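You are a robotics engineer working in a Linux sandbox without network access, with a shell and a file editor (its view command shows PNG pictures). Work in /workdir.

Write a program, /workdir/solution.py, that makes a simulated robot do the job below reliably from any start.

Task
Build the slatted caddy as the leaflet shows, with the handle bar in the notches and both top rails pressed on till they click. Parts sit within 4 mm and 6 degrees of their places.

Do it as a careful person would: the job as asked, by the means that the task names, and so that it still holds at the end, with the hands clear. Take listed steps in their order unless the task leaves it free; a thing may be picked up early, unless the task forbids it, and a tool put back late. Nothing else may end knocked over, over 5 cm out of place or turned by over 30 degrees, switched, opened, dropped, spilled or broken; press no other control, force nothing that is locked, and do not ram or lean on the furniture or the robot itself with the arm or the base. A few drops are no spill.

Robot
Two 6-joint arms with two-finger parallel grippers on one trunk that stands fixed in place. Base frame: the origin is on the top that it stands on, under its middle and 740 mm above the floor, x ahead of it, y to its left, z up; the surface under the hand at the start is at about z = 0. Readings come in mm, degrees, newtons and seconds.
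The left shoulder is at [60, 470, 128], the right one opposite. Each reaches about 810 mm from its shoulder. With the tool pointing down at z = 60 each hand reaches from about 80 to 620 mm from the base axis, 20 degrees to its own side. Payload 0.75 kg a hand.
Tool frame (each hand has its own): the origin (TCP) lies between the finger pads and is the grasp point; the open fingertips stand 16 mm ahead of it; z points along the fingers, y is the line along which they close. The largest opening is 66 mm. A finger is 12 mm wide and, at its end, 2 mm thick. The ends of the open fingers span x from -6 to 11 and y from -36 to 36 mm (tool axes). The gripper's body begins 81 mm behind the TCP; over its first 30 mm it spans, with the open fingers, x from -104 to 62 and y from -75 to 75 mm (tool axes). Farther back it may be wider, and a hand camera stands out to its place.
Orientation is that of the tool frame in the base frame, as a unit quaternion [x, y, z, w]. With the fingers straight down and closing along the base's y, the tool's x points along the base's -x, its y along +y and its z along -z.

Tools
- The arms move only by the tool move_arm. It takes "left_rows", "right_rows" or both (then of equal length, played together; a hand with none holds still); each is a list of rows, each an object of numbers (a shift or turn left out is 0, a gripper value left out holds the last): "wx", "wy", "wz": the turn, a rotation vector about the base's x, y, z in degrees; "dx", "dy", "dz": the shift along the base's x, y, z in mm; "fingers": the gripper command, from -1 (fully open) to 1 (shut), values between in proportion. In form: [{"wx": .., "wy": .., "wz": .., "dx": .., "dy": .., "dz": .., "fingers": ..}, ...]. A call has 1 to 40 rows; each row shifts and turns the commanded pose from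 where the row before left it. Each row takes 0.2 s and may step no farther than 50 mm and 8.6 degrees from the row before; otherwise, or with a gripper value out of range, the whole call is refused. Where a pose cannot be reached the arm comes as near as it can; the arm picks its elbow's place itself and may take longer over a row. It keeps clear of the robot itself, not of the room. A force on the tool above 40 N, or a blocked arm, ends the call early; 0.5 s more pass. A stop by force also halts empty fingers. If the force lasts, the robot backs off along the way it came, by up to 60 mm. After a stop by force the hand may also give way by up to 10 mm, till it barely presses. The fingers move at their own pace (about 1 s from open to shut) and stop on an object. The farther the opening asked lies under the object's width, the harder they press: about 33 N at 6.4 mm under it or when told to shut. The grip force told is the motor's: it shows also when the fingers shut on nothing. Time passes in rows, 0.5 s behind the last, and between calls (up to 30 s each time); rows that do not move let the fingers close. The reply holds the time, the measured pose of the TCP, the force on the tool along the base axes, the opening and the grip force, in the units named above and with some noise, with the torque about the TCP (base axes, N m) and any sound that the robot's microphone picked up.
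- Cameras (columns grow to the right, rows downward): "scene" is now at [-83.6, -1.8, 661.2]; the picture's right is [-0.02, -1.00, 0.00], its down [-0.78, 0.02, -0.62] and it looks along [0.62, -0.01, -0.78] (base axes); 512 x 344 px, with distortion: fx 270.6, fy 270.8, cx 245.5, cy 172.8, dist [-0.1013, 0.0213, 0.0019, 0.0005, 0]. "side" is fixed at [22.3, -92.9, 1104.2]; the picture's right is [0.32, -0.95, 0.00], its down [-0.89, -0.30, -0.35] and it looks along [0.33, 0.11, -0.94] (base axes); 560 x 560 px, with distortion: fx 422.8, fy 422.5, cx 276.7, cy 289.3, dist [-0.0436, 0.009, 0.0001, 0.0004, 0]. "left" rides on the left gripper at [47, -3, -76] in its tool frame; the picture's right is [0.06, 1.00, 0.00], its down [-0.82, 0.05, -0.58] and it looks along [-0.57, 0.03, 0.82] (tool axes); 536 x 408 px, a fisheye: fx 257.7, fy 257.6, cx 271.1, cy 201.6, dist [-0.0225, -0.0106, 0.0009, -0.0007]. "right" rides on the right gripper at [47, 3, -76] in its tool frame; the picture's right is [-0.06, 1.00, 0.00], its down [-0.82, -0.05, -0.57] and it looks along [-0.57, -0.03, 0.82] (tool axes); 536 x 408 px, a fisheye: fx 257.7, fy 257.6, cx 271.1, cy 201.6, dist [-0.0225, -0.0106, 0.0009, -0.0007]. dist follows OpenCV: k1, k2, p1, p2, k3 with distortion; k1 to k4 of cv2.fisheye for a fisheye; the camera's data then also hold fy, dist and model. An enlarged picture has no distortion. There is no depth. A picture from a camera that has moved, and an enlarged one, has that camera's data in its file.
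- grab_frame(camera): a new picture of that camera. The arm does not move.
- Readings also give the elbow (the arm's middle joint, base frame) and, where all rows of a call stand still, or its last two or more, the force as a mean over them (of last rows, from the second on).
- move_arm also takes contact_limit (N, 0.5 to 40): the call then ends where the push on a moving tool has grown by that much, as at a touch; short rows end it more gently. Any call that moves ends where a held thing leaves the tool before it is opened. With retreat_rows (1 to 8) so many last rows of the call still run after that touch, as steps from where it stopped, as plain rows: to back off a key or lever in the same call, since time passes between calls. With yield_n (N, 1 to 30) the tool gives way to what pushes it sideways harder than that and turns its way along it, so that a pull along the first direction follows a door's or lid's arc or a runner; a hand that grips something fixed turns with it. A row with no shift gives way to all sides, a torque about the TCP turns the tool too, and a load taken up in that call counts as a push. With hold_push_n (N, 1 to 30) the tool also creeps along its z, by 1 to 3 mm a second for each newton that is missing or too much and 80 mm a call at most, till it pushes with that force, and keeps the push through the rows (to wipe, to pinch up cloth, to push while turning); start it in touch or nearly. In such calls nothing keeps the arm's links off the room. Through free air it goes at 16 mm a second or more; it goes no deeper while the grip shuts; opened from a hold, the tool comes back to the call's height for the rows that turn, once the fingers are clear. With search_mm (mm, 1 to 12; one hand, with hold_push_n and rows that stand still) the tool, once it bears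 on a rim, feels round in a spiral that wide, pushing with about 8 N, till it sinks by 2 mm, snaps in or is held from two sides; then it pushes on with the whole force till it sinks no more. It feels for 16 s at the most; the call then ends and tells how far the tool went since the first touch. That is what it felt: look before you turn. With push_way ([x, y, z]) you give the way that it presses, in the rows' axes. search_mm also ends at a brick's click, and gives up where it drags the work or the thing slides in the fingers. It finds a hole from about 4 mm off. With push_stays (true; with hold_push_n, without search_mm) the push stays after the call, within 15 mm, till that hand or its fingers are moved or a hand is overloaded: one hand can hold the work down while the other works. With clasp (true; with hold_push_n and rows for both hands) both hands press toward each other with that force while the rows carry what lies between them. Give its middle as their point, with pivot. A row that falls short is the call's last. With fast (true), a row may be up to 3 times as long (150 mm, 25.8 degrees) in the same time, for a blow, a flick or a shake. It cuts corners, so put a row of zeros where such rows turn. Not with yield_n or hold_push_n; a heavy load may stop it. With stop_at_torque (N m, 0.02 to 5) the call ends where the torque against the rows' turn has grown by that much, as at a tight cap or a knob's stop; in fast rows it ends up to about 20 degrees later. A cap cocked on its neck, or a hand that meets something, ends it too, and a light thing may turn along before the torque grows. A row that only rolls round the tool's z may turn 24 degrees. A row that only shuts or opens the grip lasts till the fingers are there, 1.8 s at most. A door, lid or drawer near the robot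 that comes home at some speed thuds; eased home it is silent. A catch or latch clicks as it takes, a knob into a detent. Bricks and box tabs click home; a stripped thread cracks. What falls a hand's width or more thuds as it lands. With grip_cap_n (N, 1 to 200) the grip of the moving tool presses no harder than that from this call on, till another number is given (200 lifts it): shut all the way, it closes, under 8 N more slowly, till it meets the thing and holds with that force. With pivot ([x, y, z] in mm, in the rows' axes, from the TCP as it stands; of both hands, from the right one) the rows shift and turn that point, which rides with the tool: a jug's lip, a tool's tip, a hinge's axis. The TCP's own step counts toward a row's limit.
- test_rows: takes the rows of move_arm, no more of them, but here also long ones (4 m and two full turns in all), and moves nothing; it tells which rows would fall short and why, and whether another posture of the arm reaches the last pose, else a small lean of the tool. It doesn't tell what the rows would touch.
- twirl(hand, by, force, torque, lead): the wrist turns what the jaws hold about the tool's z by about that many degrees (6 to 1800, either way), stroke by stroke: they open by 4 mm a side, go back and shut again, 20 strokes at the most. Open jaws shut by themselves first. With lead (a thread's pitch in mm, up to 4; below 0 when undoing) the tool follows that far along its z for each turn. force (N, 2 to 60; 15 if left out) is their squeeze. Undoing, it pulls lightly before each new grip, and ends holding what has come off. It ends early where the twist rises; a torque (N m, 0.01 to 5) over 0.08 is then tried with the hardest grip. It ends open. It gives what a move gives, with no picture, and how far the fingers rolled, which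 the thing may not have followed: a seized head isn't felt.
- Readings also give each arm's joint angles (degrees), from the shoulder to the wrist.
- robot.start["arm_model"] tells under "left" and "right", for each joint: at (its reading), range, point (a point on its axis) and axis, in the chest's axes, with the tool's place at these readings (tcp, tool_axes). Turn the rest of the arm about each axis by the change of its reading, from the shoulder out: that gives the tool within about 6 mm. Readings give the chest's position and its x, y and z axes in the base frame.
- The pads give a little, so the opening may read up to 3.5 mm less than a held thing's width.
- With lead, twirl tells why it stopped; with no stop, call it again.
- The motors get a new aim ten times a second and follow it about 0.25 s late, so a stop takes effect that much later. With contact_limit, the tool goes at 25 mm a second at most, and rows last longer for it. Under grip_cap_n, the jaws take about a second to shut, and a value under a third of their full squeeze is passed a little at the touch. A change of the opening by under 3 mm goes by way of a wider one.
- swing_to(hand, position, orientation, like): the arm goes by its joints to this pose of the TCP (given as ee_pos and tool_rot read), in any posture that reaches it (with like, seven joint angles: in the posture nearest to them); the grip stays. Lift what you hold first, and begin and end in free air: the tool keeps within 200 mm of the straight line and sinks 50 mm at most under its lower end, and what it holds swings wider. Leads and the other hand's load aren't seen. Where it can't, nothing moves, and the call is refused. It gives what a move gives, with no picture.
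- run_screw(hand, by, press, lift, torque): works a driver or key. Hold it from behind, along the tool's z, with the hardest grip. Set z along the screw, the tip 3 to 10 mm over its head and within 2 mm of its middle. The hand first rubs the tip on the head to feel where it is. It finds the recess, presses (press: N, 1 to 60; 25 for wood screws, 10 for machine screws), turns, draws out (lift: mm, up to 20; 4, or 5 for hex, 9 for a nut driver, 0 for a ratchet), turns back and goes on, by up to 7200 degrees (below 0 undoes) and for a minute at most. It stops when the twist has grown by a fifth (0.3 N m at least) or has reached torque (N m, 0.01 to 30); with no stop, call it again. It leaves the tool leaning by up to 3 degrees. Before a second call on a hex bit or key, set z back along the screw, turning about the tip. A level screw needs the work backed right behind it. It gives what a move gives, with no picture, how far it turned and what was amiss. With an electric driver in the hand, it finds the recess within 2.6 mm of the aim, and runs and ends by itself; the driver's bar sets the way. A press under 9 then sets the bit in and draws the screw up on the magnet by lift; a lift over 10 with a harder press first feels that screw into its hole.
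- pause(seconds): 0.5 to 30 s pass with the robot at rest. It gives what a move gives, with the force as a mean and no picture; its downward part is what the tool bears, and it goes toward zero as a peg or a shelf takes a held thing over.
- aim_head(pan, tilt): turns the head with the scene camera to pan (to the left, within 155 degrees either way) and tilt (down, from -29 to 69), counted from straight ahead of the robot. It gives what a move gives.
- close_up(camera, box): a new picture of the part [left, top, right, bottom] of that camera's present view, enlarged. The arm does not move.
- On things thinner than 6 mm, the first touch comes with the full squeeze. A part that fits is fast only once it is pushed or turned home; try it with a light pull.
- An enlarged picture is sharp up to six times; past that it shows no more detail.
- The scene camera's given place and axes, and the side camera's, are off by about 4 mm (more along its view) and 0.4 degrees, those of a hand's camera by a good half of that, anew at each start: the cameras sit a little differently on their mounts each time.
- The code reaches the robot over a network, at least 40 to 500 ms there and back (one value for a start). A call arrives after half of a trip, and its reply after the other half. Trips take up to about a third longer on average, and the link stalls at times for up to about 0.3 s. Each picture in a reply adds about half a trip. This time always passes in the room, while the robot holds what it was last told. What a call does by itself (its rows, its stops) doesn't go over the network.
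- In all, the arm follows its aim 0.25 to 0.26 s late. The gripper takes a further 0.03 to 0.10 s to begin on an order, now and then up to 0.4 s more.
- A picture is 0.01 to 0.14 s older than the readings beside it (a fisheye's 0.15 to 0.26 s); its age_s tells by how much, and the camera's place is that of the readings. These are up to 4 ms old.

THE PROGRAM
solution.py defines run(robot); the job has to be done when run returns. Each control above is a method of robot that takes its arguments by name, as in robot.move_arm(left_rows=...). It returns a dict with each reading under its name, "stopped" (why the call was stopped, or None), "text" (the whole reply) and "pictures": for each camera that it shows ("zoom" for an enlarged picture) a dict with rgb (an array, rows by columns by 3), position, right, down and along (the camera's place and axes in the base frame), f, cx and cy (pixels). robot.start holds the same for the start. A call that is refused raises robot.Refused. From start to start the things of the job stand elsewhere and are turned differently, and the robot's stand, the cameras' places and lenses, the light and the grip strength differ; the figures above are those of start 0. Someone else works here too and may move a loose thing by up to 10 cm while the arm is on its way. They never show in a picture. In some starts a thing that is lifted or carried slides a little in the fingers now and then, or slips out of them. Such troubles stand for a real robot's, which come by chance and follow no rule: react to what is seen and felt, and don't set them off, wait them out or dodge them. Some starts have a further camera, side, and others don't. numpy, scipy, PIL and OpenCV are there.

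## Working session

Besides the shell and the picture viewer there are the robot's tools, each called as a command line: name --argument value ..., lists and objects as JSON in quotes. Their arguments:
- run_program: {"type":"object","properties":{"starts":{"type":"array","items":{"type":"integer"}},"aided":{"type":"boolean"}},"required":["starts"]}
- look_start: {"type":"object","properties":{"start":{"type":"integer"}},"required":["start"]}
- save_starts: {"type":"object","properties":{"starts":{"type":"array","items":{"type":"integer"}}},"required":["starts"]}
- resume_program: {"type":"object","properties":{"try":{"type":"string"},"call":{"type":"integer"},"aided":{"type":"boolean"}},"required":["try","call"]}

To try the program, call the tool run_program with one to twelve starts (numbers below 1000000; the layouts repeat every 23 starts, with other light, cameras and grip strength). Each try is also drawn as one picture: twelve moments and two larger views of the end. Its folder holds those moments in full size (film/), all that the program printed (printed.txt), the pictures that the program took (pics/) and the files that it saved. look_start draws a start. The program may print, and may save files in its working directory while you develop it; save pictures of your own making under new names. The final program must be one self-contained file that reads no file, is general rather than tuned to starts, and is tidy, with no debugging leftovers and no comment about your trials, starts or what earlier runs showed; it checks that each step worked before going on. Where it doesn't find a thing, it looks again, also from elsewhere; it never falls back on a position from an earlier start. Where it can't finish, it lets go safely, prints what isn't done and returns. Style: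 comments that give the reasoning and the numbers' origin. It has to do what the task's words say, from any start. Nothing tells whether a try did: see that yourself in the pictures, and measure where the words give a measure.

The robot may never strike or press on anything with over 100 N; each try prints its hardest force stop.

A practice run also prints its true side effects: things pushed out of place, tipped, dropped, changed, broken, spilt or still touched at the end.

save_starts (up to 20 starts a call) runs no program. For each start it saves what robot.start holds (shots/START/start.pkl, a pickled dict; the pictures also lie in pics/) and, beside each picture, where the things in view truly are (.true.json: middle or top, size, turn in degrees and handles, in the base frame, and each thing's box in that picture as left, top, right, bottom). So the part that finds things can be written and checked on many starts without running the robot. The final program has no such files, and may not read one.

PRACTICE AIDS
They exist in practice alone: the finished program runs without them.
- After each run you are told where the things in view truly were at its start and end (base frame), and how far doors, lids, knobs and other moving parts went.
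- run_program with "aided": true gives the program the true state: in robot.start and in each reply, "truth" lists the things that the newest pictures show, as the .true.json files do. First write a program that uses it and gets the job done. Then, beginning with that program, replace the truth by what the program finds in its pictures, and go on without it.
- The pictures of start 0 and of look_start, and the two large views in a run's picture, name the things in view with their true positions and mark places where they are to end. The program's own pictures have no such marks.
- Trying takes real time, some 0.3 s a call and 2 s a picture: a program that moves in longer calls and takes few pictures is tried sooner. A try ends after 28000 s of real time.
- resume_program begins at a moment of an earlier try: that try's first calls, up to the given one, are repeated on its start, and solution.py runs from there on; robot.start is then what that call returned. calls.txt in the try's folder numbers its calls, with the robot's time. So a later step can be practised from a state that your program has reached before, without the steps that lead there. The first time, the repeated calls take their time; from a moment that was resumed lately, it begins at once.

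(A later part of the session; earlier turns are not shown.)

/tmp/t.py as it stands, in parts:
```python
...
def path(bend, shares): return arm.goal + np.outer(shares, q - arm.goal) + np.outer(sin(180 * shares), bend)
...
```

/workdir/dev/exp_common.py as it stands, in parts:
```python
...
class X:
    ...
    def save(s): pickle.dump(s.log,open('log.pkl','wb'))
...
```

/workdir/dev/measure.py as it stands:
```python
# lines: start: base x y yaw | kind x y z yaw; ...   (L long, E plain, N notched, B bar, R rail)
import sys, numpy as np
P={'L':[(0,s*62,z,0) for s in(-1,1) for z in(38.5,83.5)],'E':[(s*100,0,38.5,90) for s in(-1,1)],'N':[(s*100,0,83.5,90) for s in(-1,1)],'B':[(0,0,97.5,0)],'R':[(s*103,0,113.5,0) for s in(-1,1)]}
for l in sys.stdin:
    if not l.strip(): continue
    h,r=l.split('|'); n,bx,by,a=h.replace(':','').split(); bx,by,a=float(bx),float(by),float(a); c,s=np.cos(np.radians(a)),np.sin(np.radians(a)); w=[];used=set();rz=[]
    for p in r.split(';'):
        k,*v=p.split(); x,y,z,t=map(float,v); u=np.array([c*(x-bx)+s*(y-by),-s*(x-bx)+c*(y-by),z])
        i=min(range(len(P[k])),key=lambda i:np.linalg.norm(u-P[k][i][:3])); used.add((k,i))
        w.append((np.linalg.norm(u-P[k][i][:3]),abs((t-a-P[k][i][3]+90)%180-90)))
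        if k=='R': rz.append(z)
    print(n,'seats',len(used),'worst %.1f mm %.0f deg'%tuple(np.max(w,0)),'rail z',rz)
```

run_program --starts '[299,300,301,302,303,304,305,306,307,308,310,311]'

```text
start 299: the program ran to its end; ended at 774 s after 382 calls; force stops 0; side effects: none; picture: runs/039_start299/film.png
truly, at the start (base frame, mm): caddy base middle [249.0, 59.0, 59.0], turned 142.0 degrees; long side slat middle [205.0, 372.0, 31.0], turned -101.0 degrees; plain end slat middle [378.0, -170.0, 31.0], turned -90.0 degrees; long side slat middle [256.0, 362.0, 31.0], turned -101.0 degrees; plain end slat middle [326.0, -170.0, 31.0], turned -90.0 degrees; long side slat middle [307.0, 352.0, 31.0], turned -101.0 degrees; notched end slat middle [274.0, -170.0, 31.0], turned -90.0 degrees; long side slat middle [358.0, 342.0, 31.0], turned -101.0 degrees; notched end slat middle [222.0, -170.0, 31.0], turned -90.0 degrees; handle bar middle [640.0, 339.0, 9.0], turned -58.0 degrees; top rail middle [196.0, -295.0, 8.0], turned 113.0 degrees; top rail middle [411.0, -397.0, 8.0], turned 34.0 degrees; slat holder middle [282.0, 357.0, 10.0], turned -101.0 degrees; slat holder middle [300.0, -170.0, 10.0], turned -90.0 degrees
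truly, at the end (base frame, mm): caddy base middle [229.0, 13.0, 59.0], turned 158.0 degrees; long side slat middle [253.0, 70.0, 39.0], turned 158.0 degrees; plain end slat middle [322.0, -23.0, 39.0], turned -112.0 degrees; long side slat middle [206.0, -45.0, 39.0], turned 158.0 degrees; plain end slat middle [135.0, 51.0, 39.0], turned 68.0 degrees; long side slat middle [253.0, 70.0, 84.0], turned 158.0 degrees; notched end slat middle [136.0, 52.0, 84.0], turned -112.0 degrees; long side slat middle [206.0, -45.0, 84.0], turned 158.0 degrees; notched end slat middle [321.0, -25.0, 84.0], turned -113.0 degrees; handle bar middle [228.0, 13.0, 97.0], turned -23.0 degrees; top rail middle [324.0, -26.0, 114.0], turned -22.0 degrees; top rail middle [133.0, 53.0, 114.0], turned 158.0 degrees; slat holder middle [281.0, 357.0, 10.0], turned -101.0 degrees
The caddy is built.

start 300: the program ran to its end; ended at 779 s after 418 calls; force stops 0; side effects: none; picture: runs/039_start300/film.png
truly, at the start (base frame, mm): caddy base middle [200.0, -48.0, 59.0], turned 175.0 degrees; long side slat middle [123.0, 211.0, 31.0], turned -76.0 degrees; plain end slat middle [389.0, -263.0, 31.0], turned -108.0 degrees; long side slat middle [174.0, 223.0, 31.0], turned -76.0 degrees; plain end slat middle [340.0, -246.0, 31.0], turned -108.0 degrees; long side slat middle [224.0, 235.0, 31.0], turned -76.0 degrees; notched end slat middle [290.0, -230.0, 31.0], turned -108.0 degrees; long side slat middle [275.0, 248.0, 31.0], turned -76.0 degrees; notched end slat middle [241.0, -213.0, 31.0], turned -108.0 degrees; handle bar middle [381.0, 357.0, 9.0], turned 87.0 degrees; top rail middle [466.0, -443.0, 8.0], turned 1.0 degrees; top rail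 middle [201.0, -356.0, 8.0], turned -82.0 degrees; slat holder middle [199.0, 229.0, 10.0], turned -76.0 degrees; slat holder middle [315.0, -238.0, 10.0], turned -108.0 degrees; leaflet middle [593.0, -110.0, 133.0], turned -95.0 degrees
truly, at the end (base frame, mm): caddy base middle [229.0, -14.0, 59.0], turned 146.0 degrees; long side slat middle [265.0, 36.0, 39.0], turned -34.0 degrees; plain end slat middle [147.0, 43.0, 39.0], turned 56.0 degrees; long side slat middle [195.0, -66.0, 39.0], turned -34.0 degrees; plain end slat middle [311.0, -70.0, 39.0], turned -125.0 degrees; long side slat middle [265.0, 36.0, 84.0], turned 146.0 degrees; notched end slat middle [146.0, 42.0, 84.0], turned -125.0 degrees; long side slat middle [195.0, -66.0, 84.0], turned 146.0 degrees; notched end slat middle [311.0, -72.0, 84.0], turned -124.0 degrees; handle bar middle [229.0, -15.0, 97.0], turned 145.0 degrees; top rail middle [144.0, 44.0, 114.0], turned 146.0 degrees; top rail middle [314.0, -72.0, 114.0], turned 146.0 degrees; slat holder middle [315.0, -238.0, 10.0], turned -108.0 degrees; slat holder middle [199.0, 229.0, 10.0], turned -76.0 degrees
Setback: the notched slat is not in its place.
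The caddy is built.

start 301: the program ran to its end; ended at 980 s after 440 calls; force stops 0; side effects: none; picture: runs/039_start301/film.png
truly, at the start (base frame, mm): caddy base middle [308.0, -45.0, 59.0], turned 29.0 degrees; long side slat middle [103.0, 195.0, 31.0], turned -89.0 degrees; plain end slat middle [379.0, -269.0, 31.0], turned -96.0 degrees; long side slat middle [155.0, 196.0, 31.0], turned -89.0 degrees; plain end slat middle [327.0, -263.0, 31.0], turned -96.0 degrees; long side slat middle [207.0, 198.0, 31.0], turned -89.0 degrees; notched end slat middle [276.0, -258.0, 31.0], turned -96.0 degrees; long side slat middle [259.0, 199.0, 31.0], turned -89.0 degrees; notched end slat middle [224.0, -253.0, 31.0], turned -96.0 degrees; handle bar middle [421.0, 343.0, 9.0], turned -73.0 degrees; top rail middle [400.0, -369.0, 8.0], turned 97.0 degrees; top rail middle [242.0, -466.0, 8.0], turned -91.0 degrees; slat holder middle [181.0, 197.0, 10.0], turned -89.0 degrees; slat holder middle [302.0, -261.0, 10.0], turned -96.0 degrees; leaflet middle [602.0, -90.0, 133.0], turned -89.0 degrees
truly, at the end (base frame, mm): caddy base middle [216.0, -49.0, 59.0], turned 118.0 degrees; long side slat middle [271.0, -21.0, 39.0], turned -62.0 degrees; plain end slat middle [169.0, 40.0, 39.0], turned 28.0 degrees; long side slat middle [161.0, -78.0, 39.0], turned 118.0 degrees; plain end slat middle [263.0, -137.0, 39.0], turned -151.0 degrees; long side slat middle [270.0, -20.0, 84.0], turned 118.0 degrees; notched end slat middle [169.0, 40.0, 84.0], turned -152.0 degrees; long side slat middle [162.0, -80.0, 84.0], turned 118.0 degrees; notched end slat middle [264.0, -137.0, 84.0], turned -152.0 degrees; handle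 bar middle [217.0, -49.0, 97.0], turned -62.0 degrees; top rail middle [265.0, -140.0, 114.0], turned -62.0 degrees; top rail middle [167.0, 41.0, 114.0], turned 118.0 degrees; slat holder middle [301.0, -261.0, 10.0], turned -96.0 degrees
The caddy is built.

start 302: the program ran to its end; ended at 749 s after 381 calls; force stops 0; side effects: none; picture: runs/039_start302/film.png
truly, at the start (base frame, mm): caddy base middle [285.0, -46.0, 59.0], turned -131.0 degrees; long side slat middle [163.0, 271.0, 31.0], turned -105.0 degrees; plain end slat middle [404.0, -262.0, 31.0], turned -91.0 degrees; long side slat middle [214.0, 257.0, 31.0], turned -105.0 degrees; plain end slat middle [352.0, -261.0, 31.0], turned -91.0 degrees; long side slat middle [264.0, 244.0, 31.0], turned -105.0 degrees; notched end slat middle [300.0, -260.0, 31.0], turned -91.0 degrees; long side slat middle [314.0, 231.0, 31.0], turned -105.0 degrees; notched end slat middle [248.0, -259.0, 31.0], turned -91.0 degrees; handle bar middle [468.0, 291.0, 9.0], turned -129.0 degrees; top rail middle [76.0, -321.0, 8.0], turned -76.0 degrees; top rail middle [268.0, -499.0, 8.0], turned 25.0 degrees; slat holder middle [239.0, 251.0, 10.0], turned -105.0 degrees; slat holder middle [326.0, -261.0, 10.0], turned -91.0 degrees; leaflet middle [625.0, -121.0, 133.0], turned -92.0 degrees
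truly, at the end (base frame, mm): caddy base middle [226.0, 8.0, 59.0], turned 147.0 degrees; long side slat middle [260.0, 60.0, 39.0], turned 147.0 degrees; plain end slat middle [142.0, 64.0, 39.0], turned 57.0 degrees; long side slat middle [193.0, -45.0, 39.0], turned 147.0 degrees; plain end slat middle [310.0, -45.0, 39.0], turned -123.0 degrees; long side slat middle [258.0, 61.0, 84.0], turned 147.0 degrees; notched end slat middle [309.0, -48.0, 84.0], turned -123.0 degrees; long side slat middle [193.0, -45.0, 84.0], turned -33.0 degrees; notched end slat middle [142.0, 63.0, 84.0], turned 57.0 degrees; handle bar middle [225.0, 7.0, 97.0], turned -33.0 degrees; top rail middle [139.0, 64.0, 114.0], turned 147.0 degrees; top rail middle [312.0, -48.0, 114.0], turned -33.0 degrees; slat holder middle [239.0, 251.0, 10.0], turned -105.0 degrees; slat holder middle [326.0, -261.0, 10.0], turned -91.0 degrees
The caddy is built.

start 303: the program ran to its end; ended at 833 s after 395 calls; force stops 0; side effects: none; picture: runs/039_start303/film.png
truly, at the start (base frame, mm): caddy base middle [270.0, -26.0, 59.0], turned 11.0 degrees; long side slat middle [219.0, 215.0, 31.0], turned -68.0 degrees; plain end slat middle [407.0, -256.0, 31.0], turned -111.0 degrees; long side slat middle [267.0, 235.0, 31.0], turned -68.0 degrees; plain end slat middle [359.0, -237.0, 31.0], turned -111.0 degrees; long side slat middle [315.0, 254.0, 31.0], turned -68.0 degrees; notched end slat middle [310.0, -219.0, 31.0], turned -111.0 degrees; long side slat middle [363.0, 273.0, 31.0], turned -68.0 degrees; notched end slat middle [262.0, -200.0, 31.0], turned -111.0 degrees; handle bar middle [480.0, 266.0, 9.0], turned -80.0 degrees; top rail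 middle [72.0, -282.0, 8.0], turned 140.0 degrees; top rail middle [390.0, -390.0, 8.0], turned -103.0 degrees; slat holder middle [291.0, 244.0, 10.0], turned -68.0 degrees; slat holder middle [334.0, -228.0, 10.0], turned -111.0 degrees; leaflet middle [592.0, -69.0, 133.0], turned -91.0 degrees
truly, at the end (base frame, mm): caddy base middle [236.0, 16.0, 59.0], turned -28.0 degrees; long side slat middle [266.0, 70.0, 39.0], turned -28.0 degrees; plain end slat middle [148.0, 64.0, 39.0], turned 63.0 degrees; long side slat middle [208.0, -40.0, 39.0], turned 152.0 degrees; plain end slat middle [325.0, -30.0, 39.0], turned -118.0 degrees; long side slat middle [266.0, 70.0, 84.0], turned -28.0 degrees; notched end slat middle [148.0, 62.0, 84.0], turned -118.0 degrees; long side slat middle [208.0, -40.0, 84.0], turned 152.0 degrees; notched end slat middle [324.0, -32.0, 84.0], turned -118.0 degrees; handle bar middle [235.0, 15.0, 97.0], turned -28.0 degrees; top rail middle [327.0, -32.0, 114.0], turned -28.0 degrees; top rail middle [145.0, 64.0, 114.0], turned -28.0 degrees; slat holder middle [291.0, 244.0, 10.0], turned -68.0 degrees; slat holder middle [334.0, -228.0, 10.0], turned -111.0 degrees
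Setback: the top rail is not where it was.
The caddy is built.

start 304: the program ran to its end; ended at 824 s after 393 calls; force stops 0; side effects: none; picture: runs/039_start304/film.png
truly, at the start (base frame, mm): caddy base middle [224.0, -31.0, 59.0], turned 157.0 degrees; long side slat middle [111.0, 248.0, 31.0], turned -95.0 degrees; plain end slat middle [368.0, -334.0, 31.0], turned -103.0 degrees; long side slat middle [162.0, 243.0, 31.0], turned -95.0 degrees; plain end slat middle [317.0, -322.0, 31.0], turned -103.0 degrees; long side slat middle [214.0, 239.0, 31.0], turned -95.0 degrees; notched end slat middle [266.0, -311.0, 31.0], turned -103.0 degrees; long side slat middle [266.0, 235.0, 31.0], turned -95.0 degrees; notched end slat middle [216.0, -300.0, 31.0], turned -103.0 degrees; handle bar middle [394.0, 238.0, 9.0], turned -115.0 degrees; top rail middle [466.0, -312.0, 8.0], turned -156.0 degrees; top rail middle [336.0, -508.0, 8.0], turned -161.0 degrees; slat holder middle [188.0, 241.0, 10.0], turned -95.0 degrees; slat holder middle [292.0, -317.0, 10.0], turned -103.0 degrees; leaflet middle [615.0, 26.0, 133.0], turned -90.0 degrees
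truly, at the end (base frame, mm): caddy base middle [221.0, 5.0, 59.0], turned 149.0 degrees; long side slat middle [254.0, 58.0, 39.0], turned 150.0 degrees; plain end slat middle [135.0, 57.0, 39.0], turned 60.0 degrees; long side slat middle [190.0, -48.0, 39.0], turned 149.0 degrees; plain end slat middle [307.0, -45.0, 39.0], turned -120.0 degrees; long side slat middle [253.0, 58.0, 84.0], turned 149.0 degrees; notched end slat middle [135.0, 57.0, 84.0], turned 59.0 degrees; long side slat middle [190.0, -50.0, 84.0], turned 149.0 degrees; notched end slat middle [307.0, -46.0, 84.0], turned 59.0 degrees; handle bar middle [222.0, 5.0, 97.0], turned -31.0 degrees; top rail middle [132.0, 58.0, 114.0], turned -30.0 degrees; top rail middle [310.0, -47.0, 114.0], turned -30.0 degrees; slat holder middle [292.0, -317.0, 10.0], turned -103.0 degrees; slat holder middle [188.0, 241.0, 10.0], turned -95.0 degrees
The caddy is built.

start 305: the program ran to its end; ended at 732 s after 395 calls; force stops 0; side effects: none; picture: runs/039_start305/film.png
truly, at the start (base frame, mm): caddy base middle [215.0, -64.0, 59.0], turned 110.0 degrees; long side slat middle [194.0, 189.0, 31.0], turned -72.0 degrees; plain end slat middle [321.0, -320.0, 31.0], turned -105.0 degrees; long side slat middle [244.0, 205.0, 31.0], turned -72.0 degrees; plain end slat middle [270.0, -307.0, 31.0], turned -105.0 degrees; long side slat middle [293.0, 221.0, 31.0], turned -72.0 degrees; notched end slat middle [220.0, -294.0, 31.0], turned -105.0 degrees; long side slat middle [343.0, 237.0, 31.0], turned -72.0 degrees; notched end slat middle [170.0, -280.0, 31.0], turned -105.0 degrees; handle bar middle [588.0, 296.0, 9.0], turned 133.0 degrees; top rail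 middle [345.0, -414.0, 8.0], turned 88.0 degrees; top rail middle [385.0, -529.0, 8.0], turned -119.0 degrees; slat holder middle [268.0, 213.0, 10.0], turned -72.0 degrees; slat holder middle [245.0, -300.0, 10.0], turned -105.0 degrees; leaflet middle [591.0, -123.0, 133.0], turned -99.0 degrees
truly, at the end (base frame, mm): caddy base middle [215.0, -65.0, 59.0], turned 110.0 degrees; long side slat middle [273.0, -45.0, 39.0], turned -70.0 degrees; plain end slat middle [181.0, 30.0, 39.0], turned 20.0 degrees; long side slat middle [156.0, -87.0, 39.0], turned -70.0 degrees; plain end slat middle [249.0, -159.0, 39.0], turned -160.0 degrees; long side slat middle [273.0, -44.0, 84.0], turned 110.0 degrees; notched end slat middle [250.0, -159.0, 84.0], turned -160.0 degrees; long side slat middle [157.0, -88.0, 84.0], turned 110.0 degrees; notched end slat middle [181.0, 30.0, 84.0], turned 20.0 degrees; handle bar middle [216.0, -66.0, 97.0], turned 110.0 degrees; top rail middle [250.0, -162.0, 114.0], turned 110.0 degrees; top rail middle [179.0, 32.0, 114.0], turned -70.0 degrees; slat holder middle [245.0, -300.0, 10.0], turned -105.0 degrees; slat holder middle [268.0, 213.0, 10.0], turned -72.0 degrees
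Setback: the right arm was held up (stopped in row 17 (right hand): the held thing left the tool; the commanded pose is now the measured one).
The caddy is built.

start 306: the program ran to its end; ended at 921 s after 451 calls; force stops 0; side effects: none; picture: runs/039_start306/film.png
truly, at the start (base frame, mm): caddy base middle [277.0, -65.0, 59.0], turned -173.0 degrees; long side slat middle [124.0, 191.0, 31.0], turned -72.0 degrees; plain end slat middle [378.0, -270.0, 31.0], turned -90.0 degrees; long side slat middle [174.0, 207.0, 31.0], turned -72.0 degrees; plain end slat middle [326.0, -270.0, 31.0], turned -90.0 degrees; long side slat middle [223.0, 224.0, 31.0], turned -72.0 degrees; notched end slat middle [274.0, -270.0, 31.0], turned -90.0 degrees; long side slat middle [272.0, 240.0, 31.0], turned -72.0 degrees; notched end slat middle [222.0, -270.0, 31.0], turned -90.0 degrees; handle bar middle [406.0, 311.0, 9.0], turned 61.0 degrees; top rail middle [47.0, -239.0, 8.0], turned -82.0 degrees; top rail middle [312.0, -396.0, 8.0], turned 89.0 degrees; leaflet middle [551.0, -55.0, 133.0], turned -97.0 degrees; slat holder middle [198.0, 216.0, 10.0], turned -72.0 degrees; slat holder middle [300.0, -270.0, 10.0], turned -90.0 degrees
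truly, at the end (base frame, mm): caddy base middle [197.0, -60.0, 59.0], turned -83.0 degrees; long side slat middle [136.0, -69.0, 39.0], turned -83.0 degrees; plain end slat middle [184.0, 39.0, 39.0], turned 7.0 degrees; long side slat middle [259.0, -53.0, 39.0], turned -83.0 degrees; plain end slat middle [210.0, -159.0, 39.0], turned -172.0 degrees; long side slat middle [136.0, -69.0, 84.0], turned -83.0 degrees; notched end slat middle [185.0, 39.0, 84.0], turned -173.0 degrees; long side slat middle [260.0, -53.0, 84.0], turned 97.0 degrees; notched end slat middle [209.0, -160.0, 84.0], turned -173.0 degrees; handle bar middle [197.0, -61.0, 97.0], turned 97.0 degrees; top rail middle [210.0, -162.0, 114.0], turned 97.0 degrees; top rail middle [185.0, 42.0, 114.0], turned -83.0 degrees; slat holder middle [300.0, -270.0, 10.0], turned -90.0 degrees; slat holder middle [198.0, 216.0, 10.0], turned -72.0 degrees
Setback: the base is not where it was.
The caddy is built.

start 307: the program ran to its end; ended at 728 s after 377 calls; force stops 0; side effects: none; picture: runs/039_start307/film.png
truly, at the start (base frame, mm): caddy base middle [213.0, -52.0, 59.0], turned -24.0 degrees; long side slat middle [208.0, 185.0, 31.0], turned -69.0 degrees; plain end slat middle [299.0, -261.0, 31.0], turned -82.0 degrees; long side slat middle [257.0, 203.0, 31.0], turned -69.0 degrees; plain end slat middle [247.0, -268.0, 31.0], turned -82.0 degrees; long side slat middle [305.0, 221.0, 31.0], turned -69.0 degrees; notched end slat middle [196.0, -275.0, 31.0], turned -82.0 degrees; long side slat middle [354.0, 240.0, 31.0], turned -69.0 degrees; notched end slat middle [144.0, -281.0, 31.0], turned -82.0 degrees; handle bar middle [473.0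, 349.0, 9.0], turned 94.0 degrees; top rail middle [353.0, -368.0, 8.0], turned -86.0 degrees; top rail middle [339.0, -469.0, 8.0], turned -80.0 degrees; slat holder middle [281.0, 212.0, 10.0], turned -69.0 degrees; leaflet middle [544.0, -49.0, 133.0], turned -91.0 degrees; slat holder middle [222.0, -271.0, 10.0], turned -82.0 degrees
truly, at the end (base frame, mm): caddy base middle [229.0, -19.0, 59.0], turned -32.0 degrees; long side slat middle [262.0, 34.0, 39.0], turned -32.0 degrees; plain end slat middle [144.0, 35.0, 39.0], turned 59.0 degrees; long side slat middle [197.0, -73.0, 39.0], turned 148.0 degrees; plain end slat middle [314.0, -72.0, 39.0], turned -121.0 degrees; long side slat middle [262.0, 34.0, 84.0], turned -32.0 degrees; notched end slat middle [143.0, 34.0, 84.0], turned 58.0 degrees; long side slat middle [197.0, -72.0, 84.0], turned -32.0 degrees; notched end slat middle [314.0, -72.0, 84.0], turned 58.0 degrees; handle bar middle [228.0, -19.0, 97.0], turned 148.0 degrees; top rail middle [141.0, 35.0, 114.0], turned 149.0 degrees; top rail middle [316.0, -72.0, 114.0], turned -31.0 degrees; slat holder middle [221.0, -271.0, 10.0], turned -82.0 degrees; slat holder middle [281.0, 212.0, 10.0], turned -69.0 degrees
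The caddy is built.

start 308: the program ran to its end; ended at 960 s after 557 calls; force stops 0; side effects: none; picture: runs/039_start308/film.png
truly, at the start (base frame, mm): caddy base middle [248.0, -36.0, 59.0], turned 173.0 degrees; long side slat middle [151.0, 160.0, 31.0], turned -53.0 degrees; plain end slat middle [359.0, -230.0, 31.0], turned -82.0 degrees; long side slat middle [192.0, 191.0, 31.0], turned -53.0 degrees; plain end slat middle [307.0, -237.0, 31.0], turned -82.0 degrees; long side slat middle [234.0, 222.0, 31.0], turned -53.0 degrees; notched end slat middle [256.0, -244.0, 31.0], turned -82.0 degrees; long side slat middle [275.0, 253.0, 31.0], turned -53.0 degrees; notched end slat middle [204.0, -251.0, 31.0], turned -82.0 degrees; handle bar middle [477.0, 315.0, 9.0], turned -24.0 degrees; top rail middle [382.0, -372.0, 8.0], turned -89.0 degrees; top rail middle [234.0, -500.0, 8.0], turned -23.0 degrees; leaflet middle [539.0, -72.0, 133.0], turned -86.0 degrees; slat holder middle [282.0, -240.0, 10.0], turned -82.0 degrees; slat holder middle [213.0, 206.0, 10.0], turned -53.0 degrees
truly, at the end (base frame, mm): caddy base middle [236.0, -35.0, 59.0], turned 157.0 degrees; long side slat middle [260.0, 22.0, 39.0], turned -23.0 degrees; plain end slat middle [144.0, 5.0, 39.0], turned -113.0 degrees; long side slat middle [211.0, -91.0, 39.0], turned -23.0 degrees; plain end slat middle [328.0, -74.0, 39.0], turned -113.0 degrees; long side slat middle [260.0, 22.0, 84.0], turned -23.0 degrees; notched end slat middle [143.0, 4.0, 84.0], turned -113.0 degrees; long side slat middle [213.0, -92.0, 84.0], turned -23.0 degrees; notched end slat middle [328.0, -75.0, 84.0], turned 67.0 degrees; handle bar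 middle [236.0, -37.0, 97.0], turned -23.0 degrees; top rail middle [330.0, -75.0, 114.0], turned 157.0 degrees; top rail middle [141.0, 6.0, 114.0], turned 157.0 degrees; slat holder middle [281.0, -241.0, 10.0], turned -82.0 degrees
Setback: the long slat is not in its place.
Setback: the left arm was held up (stopped in row 12 (left hand): the held thing left the tool; the commanded pose is now the measured one).
Setback: the handle bar is not where it was.
The caddy is built.

start 310: the program ran to its end; ended at 911 s after 397 calls; force stops 0; side effects: none; picture: runs/039_start310/film.png
truly, at the start (base frame, mm): caddy base middle [358.0, -3.0, 59.0], turned 0.0 degrees; long side slat middle [109.0, 215.0, 31.0], turned -99.0 degrees; plain end slat middle [373.0, -156.0, 31.0], turned -91.0 degrees; long side slat middle [161.0, 207.0, 31.0], turned -99.0 degrees; plain end slat middle [321.0, -156.0, 31.0], turned -91.0 degrees; long side slat middle [212.0, 199.0, 31.0], turned -99.0 degrees; notched end slat middle [269.0, -155.0, 31.0], turned -91.0 degrees; long side slat middle [263.0, 191.0, 31.0], turned -99.0 degrees; notched end slat middle [217.0, -155.0, 31.0], turned -91.0 degrees; handle bar middle [360.0, 323.0, 9.0], turned 81.0 degrees; top rail middle [379.0, -297.0, 8.0], turned -97.0 degrees; top rail middle [371.0, -388.0, 8.0], turned -102.0 degrees; slat holder middle [295.0, -156.0, 10.0], turned -91.0 degrees; slat holder middle [186.0, 203.0, 10.0], turned -99.0 degrees; leaflet middle [624.0, 113.0, 133.0], turned -90.0 degrees
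truly, at the end (base frame, mm): caddy base middle [231.0, 7.0, 59.0], turned -8.0 degrees; long side slat middle [241.0, 69.0, 39.0], turned 172.0 degrees; plain end slat middle [331.0, -6.0, 39.0], turned 82.0 degrees; long side slat middle [224.0, -55.0, 39.0], turned 172.0 degrees; plain end slat middle [133.0, 22.0, 39.0], turned -97.0 degrees; long side slat middle [240.0, 69.0, 84.0], turned 172.0 degrees; notched end slat middle [331.0, -7.0, 84.0], turned -98.0 degrees; long side slat middle [224.0, -54.0, 84.0], turned -8.0 degrees; notched end slat middle [132.0, 21.0, 84.0], turned -98.0 degrees; handle bar middle [232.0, 6.0, 97.0], turned 172.0 degrees; top rail middle [333.0, -7.0, 114.0], turned -8.0 degrees; top rail middle [129.0, 22.0, 114.0], turned 172.0 degrees
Setback: the top rail is not where it was.
The caddy is built.

start 311: the program ran to its end; ended at 911 s after 502 calls; force stops 0; side effects: none; picture: runs/039_start311/film.png
truly, at the start (base frame, mm): caddy base middle [295.0, -19.0, 59.0], turned 78.0 degrees; long side slat middle [219.0, 226.0, 31.0], turned -83.0 degrees; plain end slat middle [368.0, -276.0, 31.0], turned -90.0 degrees; long side slat middle [270.0, 232.0, 31.0], turned -83.0 degrees; plain end slat middle [316.0, -276.0, 31.0], turned -90.0 degrees; long side slat middle [322.0, 238.0, 31.0], turned -83.0 degrees; notched end slat middle [264.0, -276.0, 31.0], turned -90.0 degrees; long side slat middle [374.0, 244.0, 31.0], turned -83.0 degrees; notched end slat middle [212.0, -275.0, 31.0], turned -90.0 degrees; handle bar middle [529.0, 323.0, 9.0], turned -165.0 degrees; top rail middle [251.0, -402.0, 8.0], turned -84.0 degrees; top rail middle [232.0, -540.0, 8.0], turned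 -121.0 degrees; slat holder middle [296.0, 235.0, 10.0], turned -83.0 degrees; leaflet middle [573.0, -28.0, 133.0], turned -88.0 degrees; slat holder middle [290.0, -276.0, 10.0], turned -90.0 degrees
truly, at the end (base frame, mm): caddy base middle [200.0, -44.0, 59.0], turned 116.0 degrees; long side slat middle [255.0, -16.0, 39.0], turned 116.0 degrees; plain end slat middle [156.0, 46.0, 39.0], turned 26.0 degrees; long side slat middle [144.0, -72.0, 39.0], turned -64.0 degrees; plain end slat middle [243.0, -134.0, 39.0], turned -154.0 degrees; long side slat middle [256.0, -17.0, 84.0], turned -64.0 degrees; notched end slat middle [243.0, -134.0, 84.0], turned -154.0 degrees; long side slat middle [144.0, -72.0, 84.0], turned -64.0 degrees; notched end slat middle [156.0, 47.0, 84.0], turned 26.0 degrees; handle bar middle [199.0, -42.0, 97.0], turned 116.0 degrees; top rail middle [245.0, -136.0, 114.0], turned 116.0 degrees; top rail middle [154.0, 48.0, 114.0], turned 116.0 degrees; slat holder middle [290.0, -276.0, 10.0], turned -90.0 degrees; slat holder middle [296.0, 235.0, 10.0], turned -83.0 degrees
Setback: the top rail is not in its place.
The caddy is built.
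```

```bash
cd /workdir && cp solution.py /tmp/final_039.py && python dev/measure.py <<'EOF'
299: 229 13 158|L 253 70 39 158;E 322 -23 39 -112;L 206 -45 39 158;E 135 51 39 68;L 253 70 84 158;N 136 52 84 -112;L 206 -45 84 158;N 321 -25 84 -113;B 228 13 97 -23;R 324 -26 114 -22;R 133 53 114 158
300: 229 -14 146|L 265 36 39 -34;E 147 43 39 56;L 195 -66 39 -34;E 311 -70 39 -125;L 265 36 84 146;N 146 42 84 -125;L 195 -66 84 146;N 311 -72 84 -124;B 229 -15 97 145;R 144 44 114 146;R 314 -72 114 146
301: 216 -49 118|L 271 -21 39 -62;E 169 40 39 28;L 161 -78 39 118;E 263 -137 39 -151;L 270 -20 84 118;N 169 40 84 -152;L 162 -80 84 118;N 264 -137 84 -152;B 217 -49 97 -62;R 265 -140 114 -62;R 167 41 114 118
302: 226 8 147|L 260 60 39 147;E 142 64 39 57;L 193 -45 39 147;E 310 -45 39 -123;L 258 61 84 147;N 309 -48 84 -123;L 193 -45 84 -33;N 142 63 84 57;B 225 7 97 -33;R 139 64 114 147;R 312 -48 114 -33
303: 236 16 -28|L 266 70 39 -28;E 148 64 39 63;L 208 -40 39 152;E 325 -30 39 -118;L 266 70 84 -28;N 148 62 84 -118;L 208 -40 84 152;N 324 -32 84 -118;B 235 15 97 -28;R 327 -32 114 -28;R 145 64 114 -28
304: 221 5 149|L 254 58 39 150;E 135 57 39 60;L 190 -48 39 149;E 307 -45 39 -120;L 253 58 84 149;N 135 57 84 59;L 190 -50 84 149;N 307 -46 84 59;B 222 5 97 -31;R 132 58 114 -30;R 310 -47 114 -30
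305: 215 -65 110|L 273 -45 39 -70;E 181 30 39 20;L 156 -87 39 -70;E 249 -159 39 -160;L 273 -44 84 110;N 250 -159 84 -160;L 157 -88 84 110;N 181 30 84 20;B 216 -66 97 110;R 250 -162 114 110;R 179 32 114 -70
306: 197 -60 -83|L 136 -69 39 -83;E 184 39 39 7;L 259 -53 39 -83;E 210 -159 39 -172;L 136 -69 84 -83;N 185 39 84 -173;L 260 -53 84 97;N 209 -160 84 -173;B 197 -61 97 97;R 210 -162 114 97;R 185 42 114 -83
307: 229 -19 -32|L 262 34 39 -32;E 144 35 39 59;L 197 -73 39 148;E 314 -72 39 -121;L 262 34 84 -32;N 143 34 84 58;L 197 -72 84 -32;N 314 -72 84 58;B 228 -19 97 148;R 141 35 114 149;R 316 -72 114 -31
308: 236 -35 157|L 260 22 39 -23;E 144 5 39 -113;L 211 -91 39 -23;E 328 -74 39 -113;L 260 22 84 -23;N 143 4 84 -113;L 213 -92 84 -23;N 328 -75 84 67;B 236 -37 97 -23;R 330 -75 114 157;R 141 6 114 157
310: 231 7 -8|L 241 69 39 172;E 331 -6 39 82;L 224 -55 39 172;E 133 22 39 -97;L 240 69 84 172;N 331 -7 84 -98;L 224 -54 84 -8;N 132 21 84 -98;B 232 6 97 172;R 333 -7 114 -8;R 129 22 114 172
311: 200 -44 116|L 255 -16 39 116;E 156 46 39 26;L 144 -72 39 -64;E 243 -134 39 -154;L 256 -17 84 -64;N 243 -134 84 -154;L 144 -72 84 -64;N 156 47 84 26;B 199 -42 97 116;R 245 -136 114 116;R 154 48 114 116
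EOF
for s in 300 305 308 311; do echo "== $s"; head -3 runs/039_start$s/calls.txt | cut -c1-250; grep -niE "thud|click|left the tool|crack|pop" runs/039_start$s/calls.txt | cut -c1-220 | head -20; ls runs/039_start$s/pics | wc -l; done
python - <<'EOF'
from PIL import Image, ImageDraw
import glob
ds=sorted(glob.glob('/workdir/runs/039_*'))
W,H=420,300
out=Image.new('RGB',(W*4,H*3))
for i,d in enumerate(ds):
    f=sorted(glob.glob(d+'/film/*.png'))[-1]
    im=Image.open(f).convert('RGB'); w,h=im.size
    c=im.crop((int(w*.28),int(h*.35),int(w*.72),int(h*.35+w*.44*H/W))).resize((W,H),Image.LANCZOS)
    ImageDraw.Draw(c).text((4,4),d[-3:],fill=(255,255,0))
    out.paste(c,((i%4)*W,(i//4)*H))
out.save('/tmp/ends039.png')
EOF
```

```text
299 seats 11 worst 1.6 mm 1 deg rail z [114.0, 114.0]
300 seats 11 worst 2.3 mm 1 deg rail z [114.0, 114.0]
301 seats 11 worst 2.1 mm 1 deg rail z [114.0, 114.0]
302 seats 11 worst 2.1 mm 0 deg rail z [114.0, 114.0]
303 seats 11 worst 1.7 mm 1 deg rail z [114.0, 114.0]
304 seats 11 worst 2.1 mm 1 deg rail z [114.0, 114.0]
305 seats 11 worst 1.9 mm 0 deg rail z [114.0, 114.0]
306 seats 11 worst 1.6 mm 1 deg rail z [114.0, 114.0]
307 seats 11 worst 1.7 mm 1 deg rail z [114.0, 114.0]
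308 seats 11 worst 2.1 mm 0 deg rail z [114.0, 114.0]
310 seats 11 worst 1.8 mm 1 deg rail z [114.0, 114.0]
311 seats 11 worst 2.3 mm 0 deg rail z [114.0, 114.0]
== 300
1 5.6 s swing_to
2 8.2 s swing_to
3 9.4 s aim_head
306
== 305
1 6.2 s swing_to
2 8.4 s swing_to
3 9.6 s aim_head
324
== 308
1 5.9 s swing_to
2 8.2 s swing_to
3 9.4 s aim_head
386
== 311
1 5.9 s swing_to
2 8.2 s swing_to
3 9.4 s aim_head
320
```

View /tmp/ends039.png

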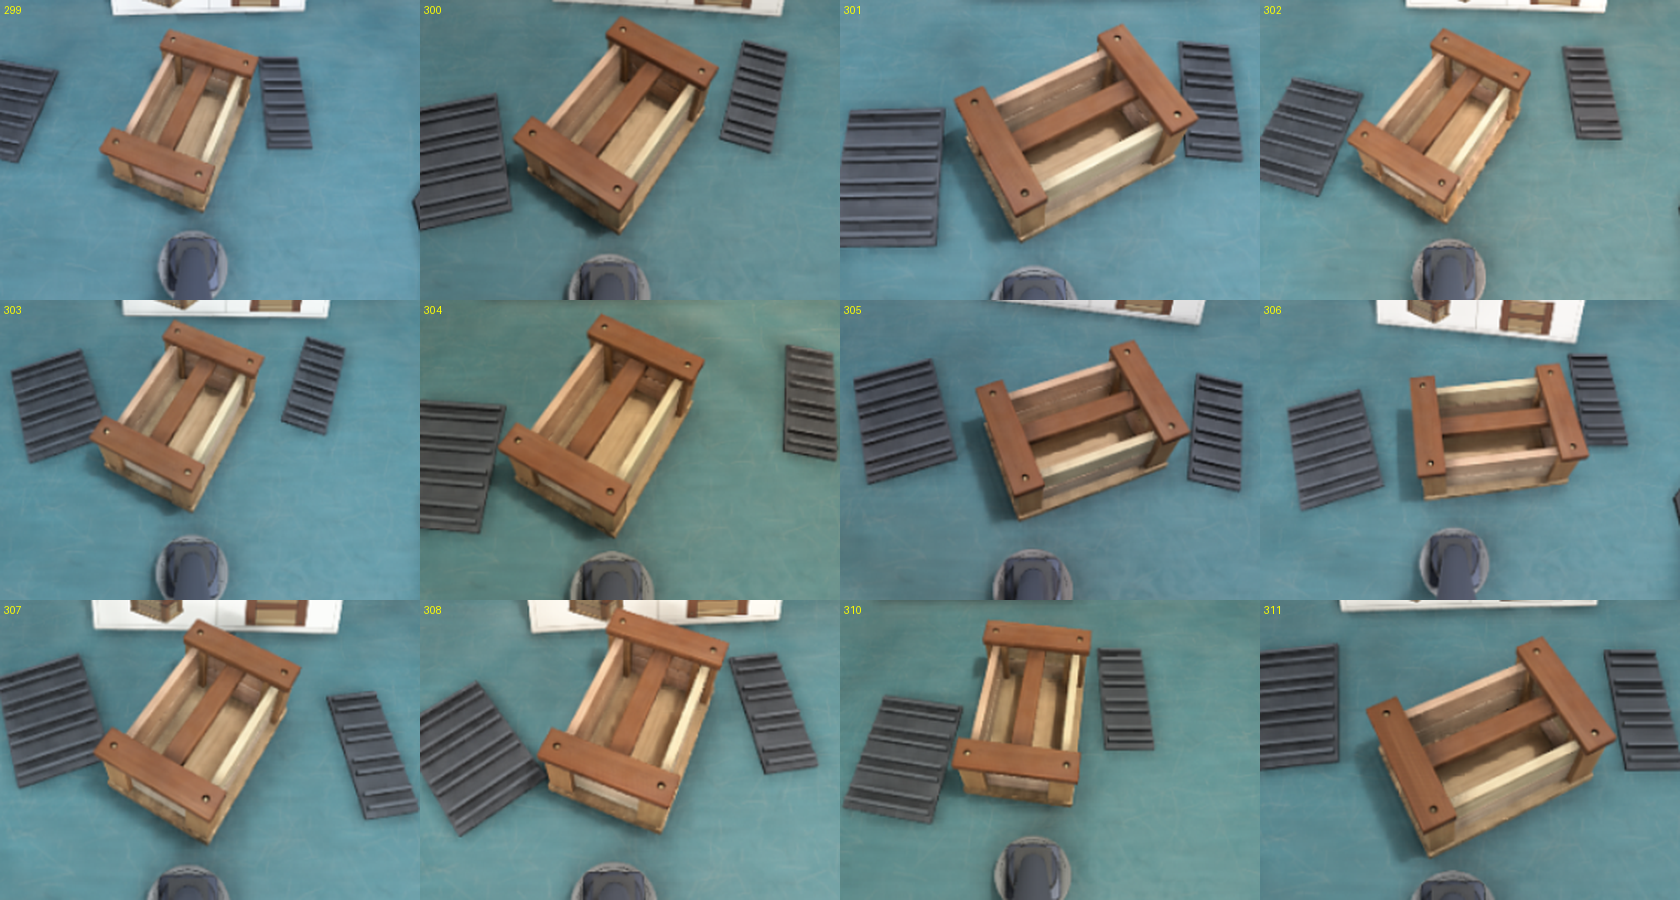

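```bash
cd /workdir && sed -n 1484,1568p solution.py && sed -n 1962,2050p solution.py; for s in 300 308 311; do echo "== $s"; awk '{printf "%s:%s:%s ", $1,$2,$4}' runs/039_start$s/calls.txt | tr ' ' '\n' | grep -E "aim_head|swing" | tr '\n' ' '; echo; done; ls runs/039_start311/pics | head
```

```text
        if not thing.known:
            raise Trouble(f"the {thing.kind} is not where it was")

    def watch(self, arm):
        """Measures the held part against the caddy. The hand's camera tells best how it lies
        sideways, the head's how high it is and how it tilts."""
        part, was = arm.load, arm.load.local()
        self.check_grip(arm)
        pictures = self.hand_picture(arm), self.scene_picture([self.base, part])
        found = self.world.track(self.base, pictures, [NUDGED, SHOVED], SURE, arm) >= SURE
        self.feel(part, pictures)
        # Once it has slipped it may hide the base, and the hand may not fit between the posts.
        if norm(change(was, part.local())) > 10:
            raise Trouble(f"the {part.kind} has slipped in the fingers")
        if not found:
            raise Trouble("the base is not where it was")

    def check_grip(self, arm):
        if arm.opening < 5:  # the thinnest part reads 8.5 or more
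            part = arm.load
            self.lose(part)
            raise Trouble(f"the {part.kind} has slipped out of the fingers")

    def feel(self, part, pictures):
        """Finds how a held part lies in the fingers, in which it may have slid or turned."""
        if not self.world.track(part, pictures, [SWIVELLED, SLIPPED], SURE) < SURE:
            return
        # It may have swung right down, and slid as far as the pads still hold it.
        arm, was, pads = part.parent, part.local(), pose(FINGERTIP / 2 * Z)
        pictures = [pictures[0], self.scene_picture([part, self.base])]
        shifts = pose(grid(np.arange(-42, 43, 6), [0], np.arange(-30, 31, 6)))
        swings = pads @ about(Y, np.arange(-110, 111, 5)) @ inv(pads)
        guesses = (swings[:, None] @ shifts @ was).reshape(-1, 4, 4)
        held = distance((inv(guesses) @ pads)[:, :3, 3], part.shape.hull[None]) < 3
        sunk = (arm.at() @ guesses)[:, 2, 3] < part.at()[2, 3] + 15
        part.nominal = None
        search = FallenSearch(self.world, pictures, part.shape)
        best = search.shortlist(arm.at() @ guesses[held & sunk])
        if not self.confirm(part, [was, *inv(arm.at()) @ best], pictures, SLIPPED, LIKELY):
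            part.put(arm, was, IN_HAND)
            raise Fumble(f"can't see how the {part.kind} lies in the fingers")

    def inspect(self, part, pictures, least):
        """Checks a part in a holder or the caddy. A seat whose part lies amiss is open again."""
        support = self.world.track(part, pictures, [np.multiply(0.3, SEATED), WEDGED])
        if support < least:
            self.lose(part)
        for seat in self.seats:
            if seat.part is part:
                if self.offset(part, seat.turned)[2] < -2:  # a false match: it can't be that low
                    self.seat(part, seat, seat.turned)
                # A rail that has not clicked rests 2 mm high.
                loose = not self.is_fast(part) and self.gap(part, seat.turned) > 1.3
                if loose or not self.is_home(part, seat.turned):
                    seat.part = None

    def is_home(self, part, place):
        off = self.offset(part, place)
        return norm(off[:3]) < 3.5 and norm(off[3:]) < 3  # the task allows 4 mm and 6 degrees

    def is_fast(self, part):
        """A rail must have been heard to snap on; the other parts just stand in their places."""
        rails = {one for one in (part, *self.built()) if one.kind == "top rail"}
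        return part.kind != "top rail" or self.world.clicks >= len(rails)

    def entered(self, part):
        """The open seat in whose grooves or on whose pegs the part is, and its pose there."""
        for seat, turn in product(self.open_seats(), symmetries(part.kind)):
            if seat.kind == part.kind and seat.step == self.open_seats()[0].step:
                off = self.offset(part, seat.place @ turn)
                if norm(off[:2]) < 6 and norm(off[3:]) < 12 and off[2] < seat.mouth - 5:
                    return seat, seat.place @ turn
        return None, None

    def seat(self, part, seat, place):
        part.put(self.base, place, SEATED)
        seat.part, seat.turned = part, place

    def lose(self, thing):
        thing.last_place = thing.at()[:3, 3]
        thing.parent = thing.nominal = None
        for seat in self.seats:
            if seat.part is thing:
                seat.part = None

        self.base.loosen(SHOVED)
        self.see(arm, self.base)

    def offset(self, part, place):
        """Of a part from its place on the base: along, across and up; roll, pitch and yaw."""
        upright = pose(place[:3, 3], heading(place) * Z)
        return change(pose(), inv(self.base.at() @ upright) @ part.at() @ inv(place) @ upright)

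    def gap(self, part, place):
        """How far the part's higher end is above its place."""
        off = self.offset(part, place)
        return off[2] + abs(part.shape.size[0] / 2 * sin(off[4]))

    def holding(self, part, place, height):
        """The tool's pose that holds the part so high over its place."""
        return self.base.at() @ raised(place, height) @ inv(part.local())

    def enter(self, arm, seat, place, sway):
        """Lines the held part up just over its seat, and feels for the way in."""
        part, hover = arm.load, seat.mouth + 5
        foot = (part.local() @ inv(place) @ raised(place, -part.shape.size[2] / 2))[:3, 3]
        arm.go(self.holding(part, place, hover), pace=6)
        for _ in range(3):
            self.watch(arm)
            off = self.offset(part, place)
            arm.settle(self.holding(part, place, hover), 0.6, foot)
            if norm(off[:2]) < 3 and norm(off[3:]) < 2:  # so small a correction is sure
                break
        # The arm is a spring: 9 mm beyond the mouth, a part that is held up is pressed with
        # some 6 N, and the hand has come 2 to 5 mm of the way.
        arm.wriggle(self.offset(part, place)[2] - seat.mouth + 1, 8, foot, sway)
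        # 12 mm deep it shows whether both ends are in: one that is held up tilts the part.
        self.sink(arm, place, max(seat.mouth - 12, 4))
        self.watch(arm)
        return self.gap(part, place) < seat.mouth - 6

    def sink(self, arm, place, height):
        """Goes on down till the held part is at this height or bears on something. Friction
        may hold the arm several mm short of its aim."""
        for _ in range(3):
            rest = self.offset(arm.load, place)[2] - height
            if rest > 1.5 and arm.force[2] < 4:
                arm.shift(-min(rest + 2, 7), 2.5)

    def lower(self, arm, place):
        """Takes a part that has entered the rest of the way, levelling it first."""
        part = arm.load
        start = self.offset(part, place)[2]
        heights = np.linspace(start, -2, int(max(start, 0) / 4) + 2)
        path = arm.joints(self.holding(part, place, heights))
        stopped = arm.follow(path, pressing=True, contact_limit=12)
        if not stopped:
            self.sink(arm, place, 0)
        if part.kind == "top rail" and self.gap(part, place) < 6:
            for force in CLICK_FORCES:
                arm.push(force, 30)
                arm.follow(arm.line(raised(arm.at(), -1), 4), pressing=True)  # takes the push off
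                if self.is_fast(part):
                    return True
        return self.gap(part, place) < 4

    def insert(self, arm, seat, place):
        part = arm.load
        self.take_turn(arm)
        arm.travel(arm.joints(self.holding(part, place, seat.mouth + APPROACH)))
        self.watch(arm)
        for sway in 3, 4, 5, 5, 6:
            if self.enter(arm, seat, place, sway) and self.lower(arm, place):
                break
            self.withdraw(arm, max(seat.mouth + 10 - self.offset(part, place)[2], 8))
        else:
            raise Trouble(f"the {part.kind} does not go in")
        self.release(arm, seat, place)

    def release(self, arm, seat, place):
        """Lets go of a part that is down, and checks that it sits in its place."""
        part = arm.load
        self.check_grip(arm)
        arm.fingers(open_for(part.shape.size[1]))
        self.seat(part, seat, place)
        self.withdraw(arm, max(60, 150 - arm.at()[2, 3]))
        self.base.loosen(NUDGED)
        pictures = self.hand_picture(arm), self.scene_picture([self.base])
        for picture in pictures:
            self.world.fit(picture, [one for one in self.world.group(self.base) if one is not part])
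        self.inspect(part, pictures, LIKELY)
        if seat.part is None:
            raise Trouble(f"the {part.kind} is not in its place")

== 300
1:5.6:swing_to 2:8.2:swing_to 3:9.4:aim_head 12:21.0:aim_head 16:24.4:aim_head 98:182.5:swing_to 162:313.0:swing_to 222:429.1:swing_to 285:534.5:swing_to 287:543.5:swing_to 340:634.3:swing_to 415:769.8:swing_to 417:779.0:swing_to 
== 308
1:5.9:swing_to 2:8.2:swing_to 3:9.4:aim_head 65:126.5:swing_to 67:134.1:swing_to 135:221.7:swing_to 164:287.3:swing_to 181:323.1:swing_to 266:473.5:swing_to 332:584.5:swing_to 405:708.7:swing_to 420:734.1:swing_to 422:739.3:swing_to 435:755.9:swing_to 437:760.9:swing_to 478:823.9:swing_to 554:952.7:swing_to 556:960.0:swing_to 
== 311
1:5.9:swing_to 2:8.2:swing_to 3:9.4:aim_head 93:180.4:swing_to 150:294.4:swing_to 214:403.7:swing_to 283:526.6:swing_to 311:578.1:swing_to 337:633.7:swing_to 377:701.2:swing_to 427:782.9:swing_to 430:795.8:swing_to 465:849.0:swing_to 467:855.5:swing_to 499:904.2:swing_to 501:910.9:swing_to 
000_left.json
000_left.png
000_right.json
000_right.png
000_scene.json
000_scene.png
000_side.json
000_side.png
005_zoom.json
005_zoom.png
```

```bash
cd /workdir && cat > /tmp/sheet.py <<'EOF'
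import sys, glob, os
from PIL import Image, ImageDraw
d,lo,hi,outp=sys.argv[1],int(sys.argv[2]),int(sys.argv[3]),sys.argv[4]
fs=[f for f in sorted(glob.glob(d+'/pics/*.png')) if lo<=int(os.path.basename(f)[:3])<=hi]
W,H=400,320; n=4
out=Image.new('RGB',(W*n,H*((len(fs)+n-1)//n)))
for i,f in enumerate(fs):
    im=Image.open(f).convert('RGB'); im.thumbnail((W,H))
    ImageDraw.Draw(im).text((4,4),os.path.basename(f),fill=(255,255,0))
    out.paste(im,((i%n)*W,(i//n)*H))
out.save(outp); print(len(fs))
EOF
sed -n '272,292p' runs/039_start300/calls.txt | tr '\n' ';'; echo; ls runs/039_start300/pics | grep png | tr '\n' ' ' | cut -c1-3000; echo; python /tmp/sheet.py runs/039_start300 262 290 /tmp/s300.png;  python /tmp/sheet.py runs/039_start308 45 80 /tmp/s308.png;  python /tmp/sheet.py runs/039_start311 395 440 /tmp/s311.png
```

```text
272 510.9 s move_arm;273 517.2 s move_arm;274 518.7 s move_arm;275 518.8 s close_up;276 519.0 s close_up;277 523.1 s move_arm;278 524.1 s move_arm;279 527.0 s move_arm;280 527.1 s close_up;281 527.4 s close_up;282 529.8 s move_arm;283 532.4 s move_arm;284 533.7 s move_arm;285 534.5 s swing_to;286 542.7 s move_arm;287 543.5 s swing_to;288 543.7 s close_up;289 544.8 s close_up;290 545.1 s close_up;291 545.4 s close_up;292 546.0 s test_rows;
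000_left.png 000_right.png 000_scene.png 000_side.png 005_zoom.png 006_zoom.png 008_zoom.png 009_zoom.png 010_zoom.png 011_zoom.png 013_zoom.png 014_zoom.png 016_zoom.png 017_zoom.png 018_zoom.png 021_zoom.png 027_zoom.png 031_zoom.png 033_zoom.png 041_zoom.png 043_zoom.png 047_zoom.png 053_zoom.png 055_zoom.png 064_zoom.png 067_zoom.png 068_zoom.png 070_zoom.png 071_zoom.png 075_zoom.png 076_zoom.png 081_zoom.png 082_zoom.png 088_zoom.png 091_zoom.png 097_zoom.png 101_zoom.png 102_zoom.png 104_zoom.png 105_zoom.png 111_zoom.png 112_zoom.png 118_zoom.png 119_zoom.png 124_zoom.png 128_zoom.png 130_zoom.png 136_zoom.png 138_zoom.png 139_zoom.png 142_zoom.png 143_zoom.png 147_zoom.png 148_zoom.png 153_zoom.png 154_zoom.png 158_zoom.png 161_zoom.png 167_zoom.png 171_zoom.png 172_zoom.png 174_zoom.png 175_zoom.png 183_zoom.png 184_zoom.png 190_zoom.png 191_zoom.png 198_zoom.png 200_zoom.png 207_zoom.png 209_zoom.png 210_zoom.png 212_zoom.png 213_zoom.png 220_zoom.png 221_zoom.png 225_zoom.png 226_zoom.png 231_zoom.png 233_zoom.png 237_zoom.png 241_zoom.png 242_zoom.png 244_zoom.png 245_zoom.png 249_zoom.png 250_zoom.png 256_zoom.png 257_zoom.png 263_zoom.png 265_zoom.png 271_zoom.png 273_zoom.png 274_zoom.png 276_zoom.png 277_zoom.png 284_zoom.png 285_zoom.png 289_zoom.png 290_zoom.png 295_zoom.png 297_zoom.png 302_zoom.png 305_zoom.png 306_zoom.png 308_zoom.png 309_zoom.png 316_zoom.png 317_zoom.png 322_zoom.png 323_zoom.png 330_zoom.png 331_zoom.png 332_zoom.png 333_zoom.png 339_zoom.png 341_zoom.png 348_zoom.png 349_zoom.png 353_zoom.png 355_zoom.png 360_zoom.png 363_zoom.png 364_zoom.png 366_zoom.png 367_zoom.png 374_zoom.png 375_zoom.png 381_zoom.png 382_zoom.png 389_zoom.png 391_zoom.png 398_zoom.png 400_zoom.png 401_zoom.png 403_zoom.png 404_zoom.png 412_zoom.png 413_zoom.png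 422_zoom.png 423_zoom.png 427_zoom.png 429_zoom.png 437_zoom.png 440_zoom.png 441_zoom.png 443_zoom.png 444_zoom.png 449_zoom.png 450_zoom.png 459_zoom.png 460_zoom.png 467_zoom.png 

11
11
8
```

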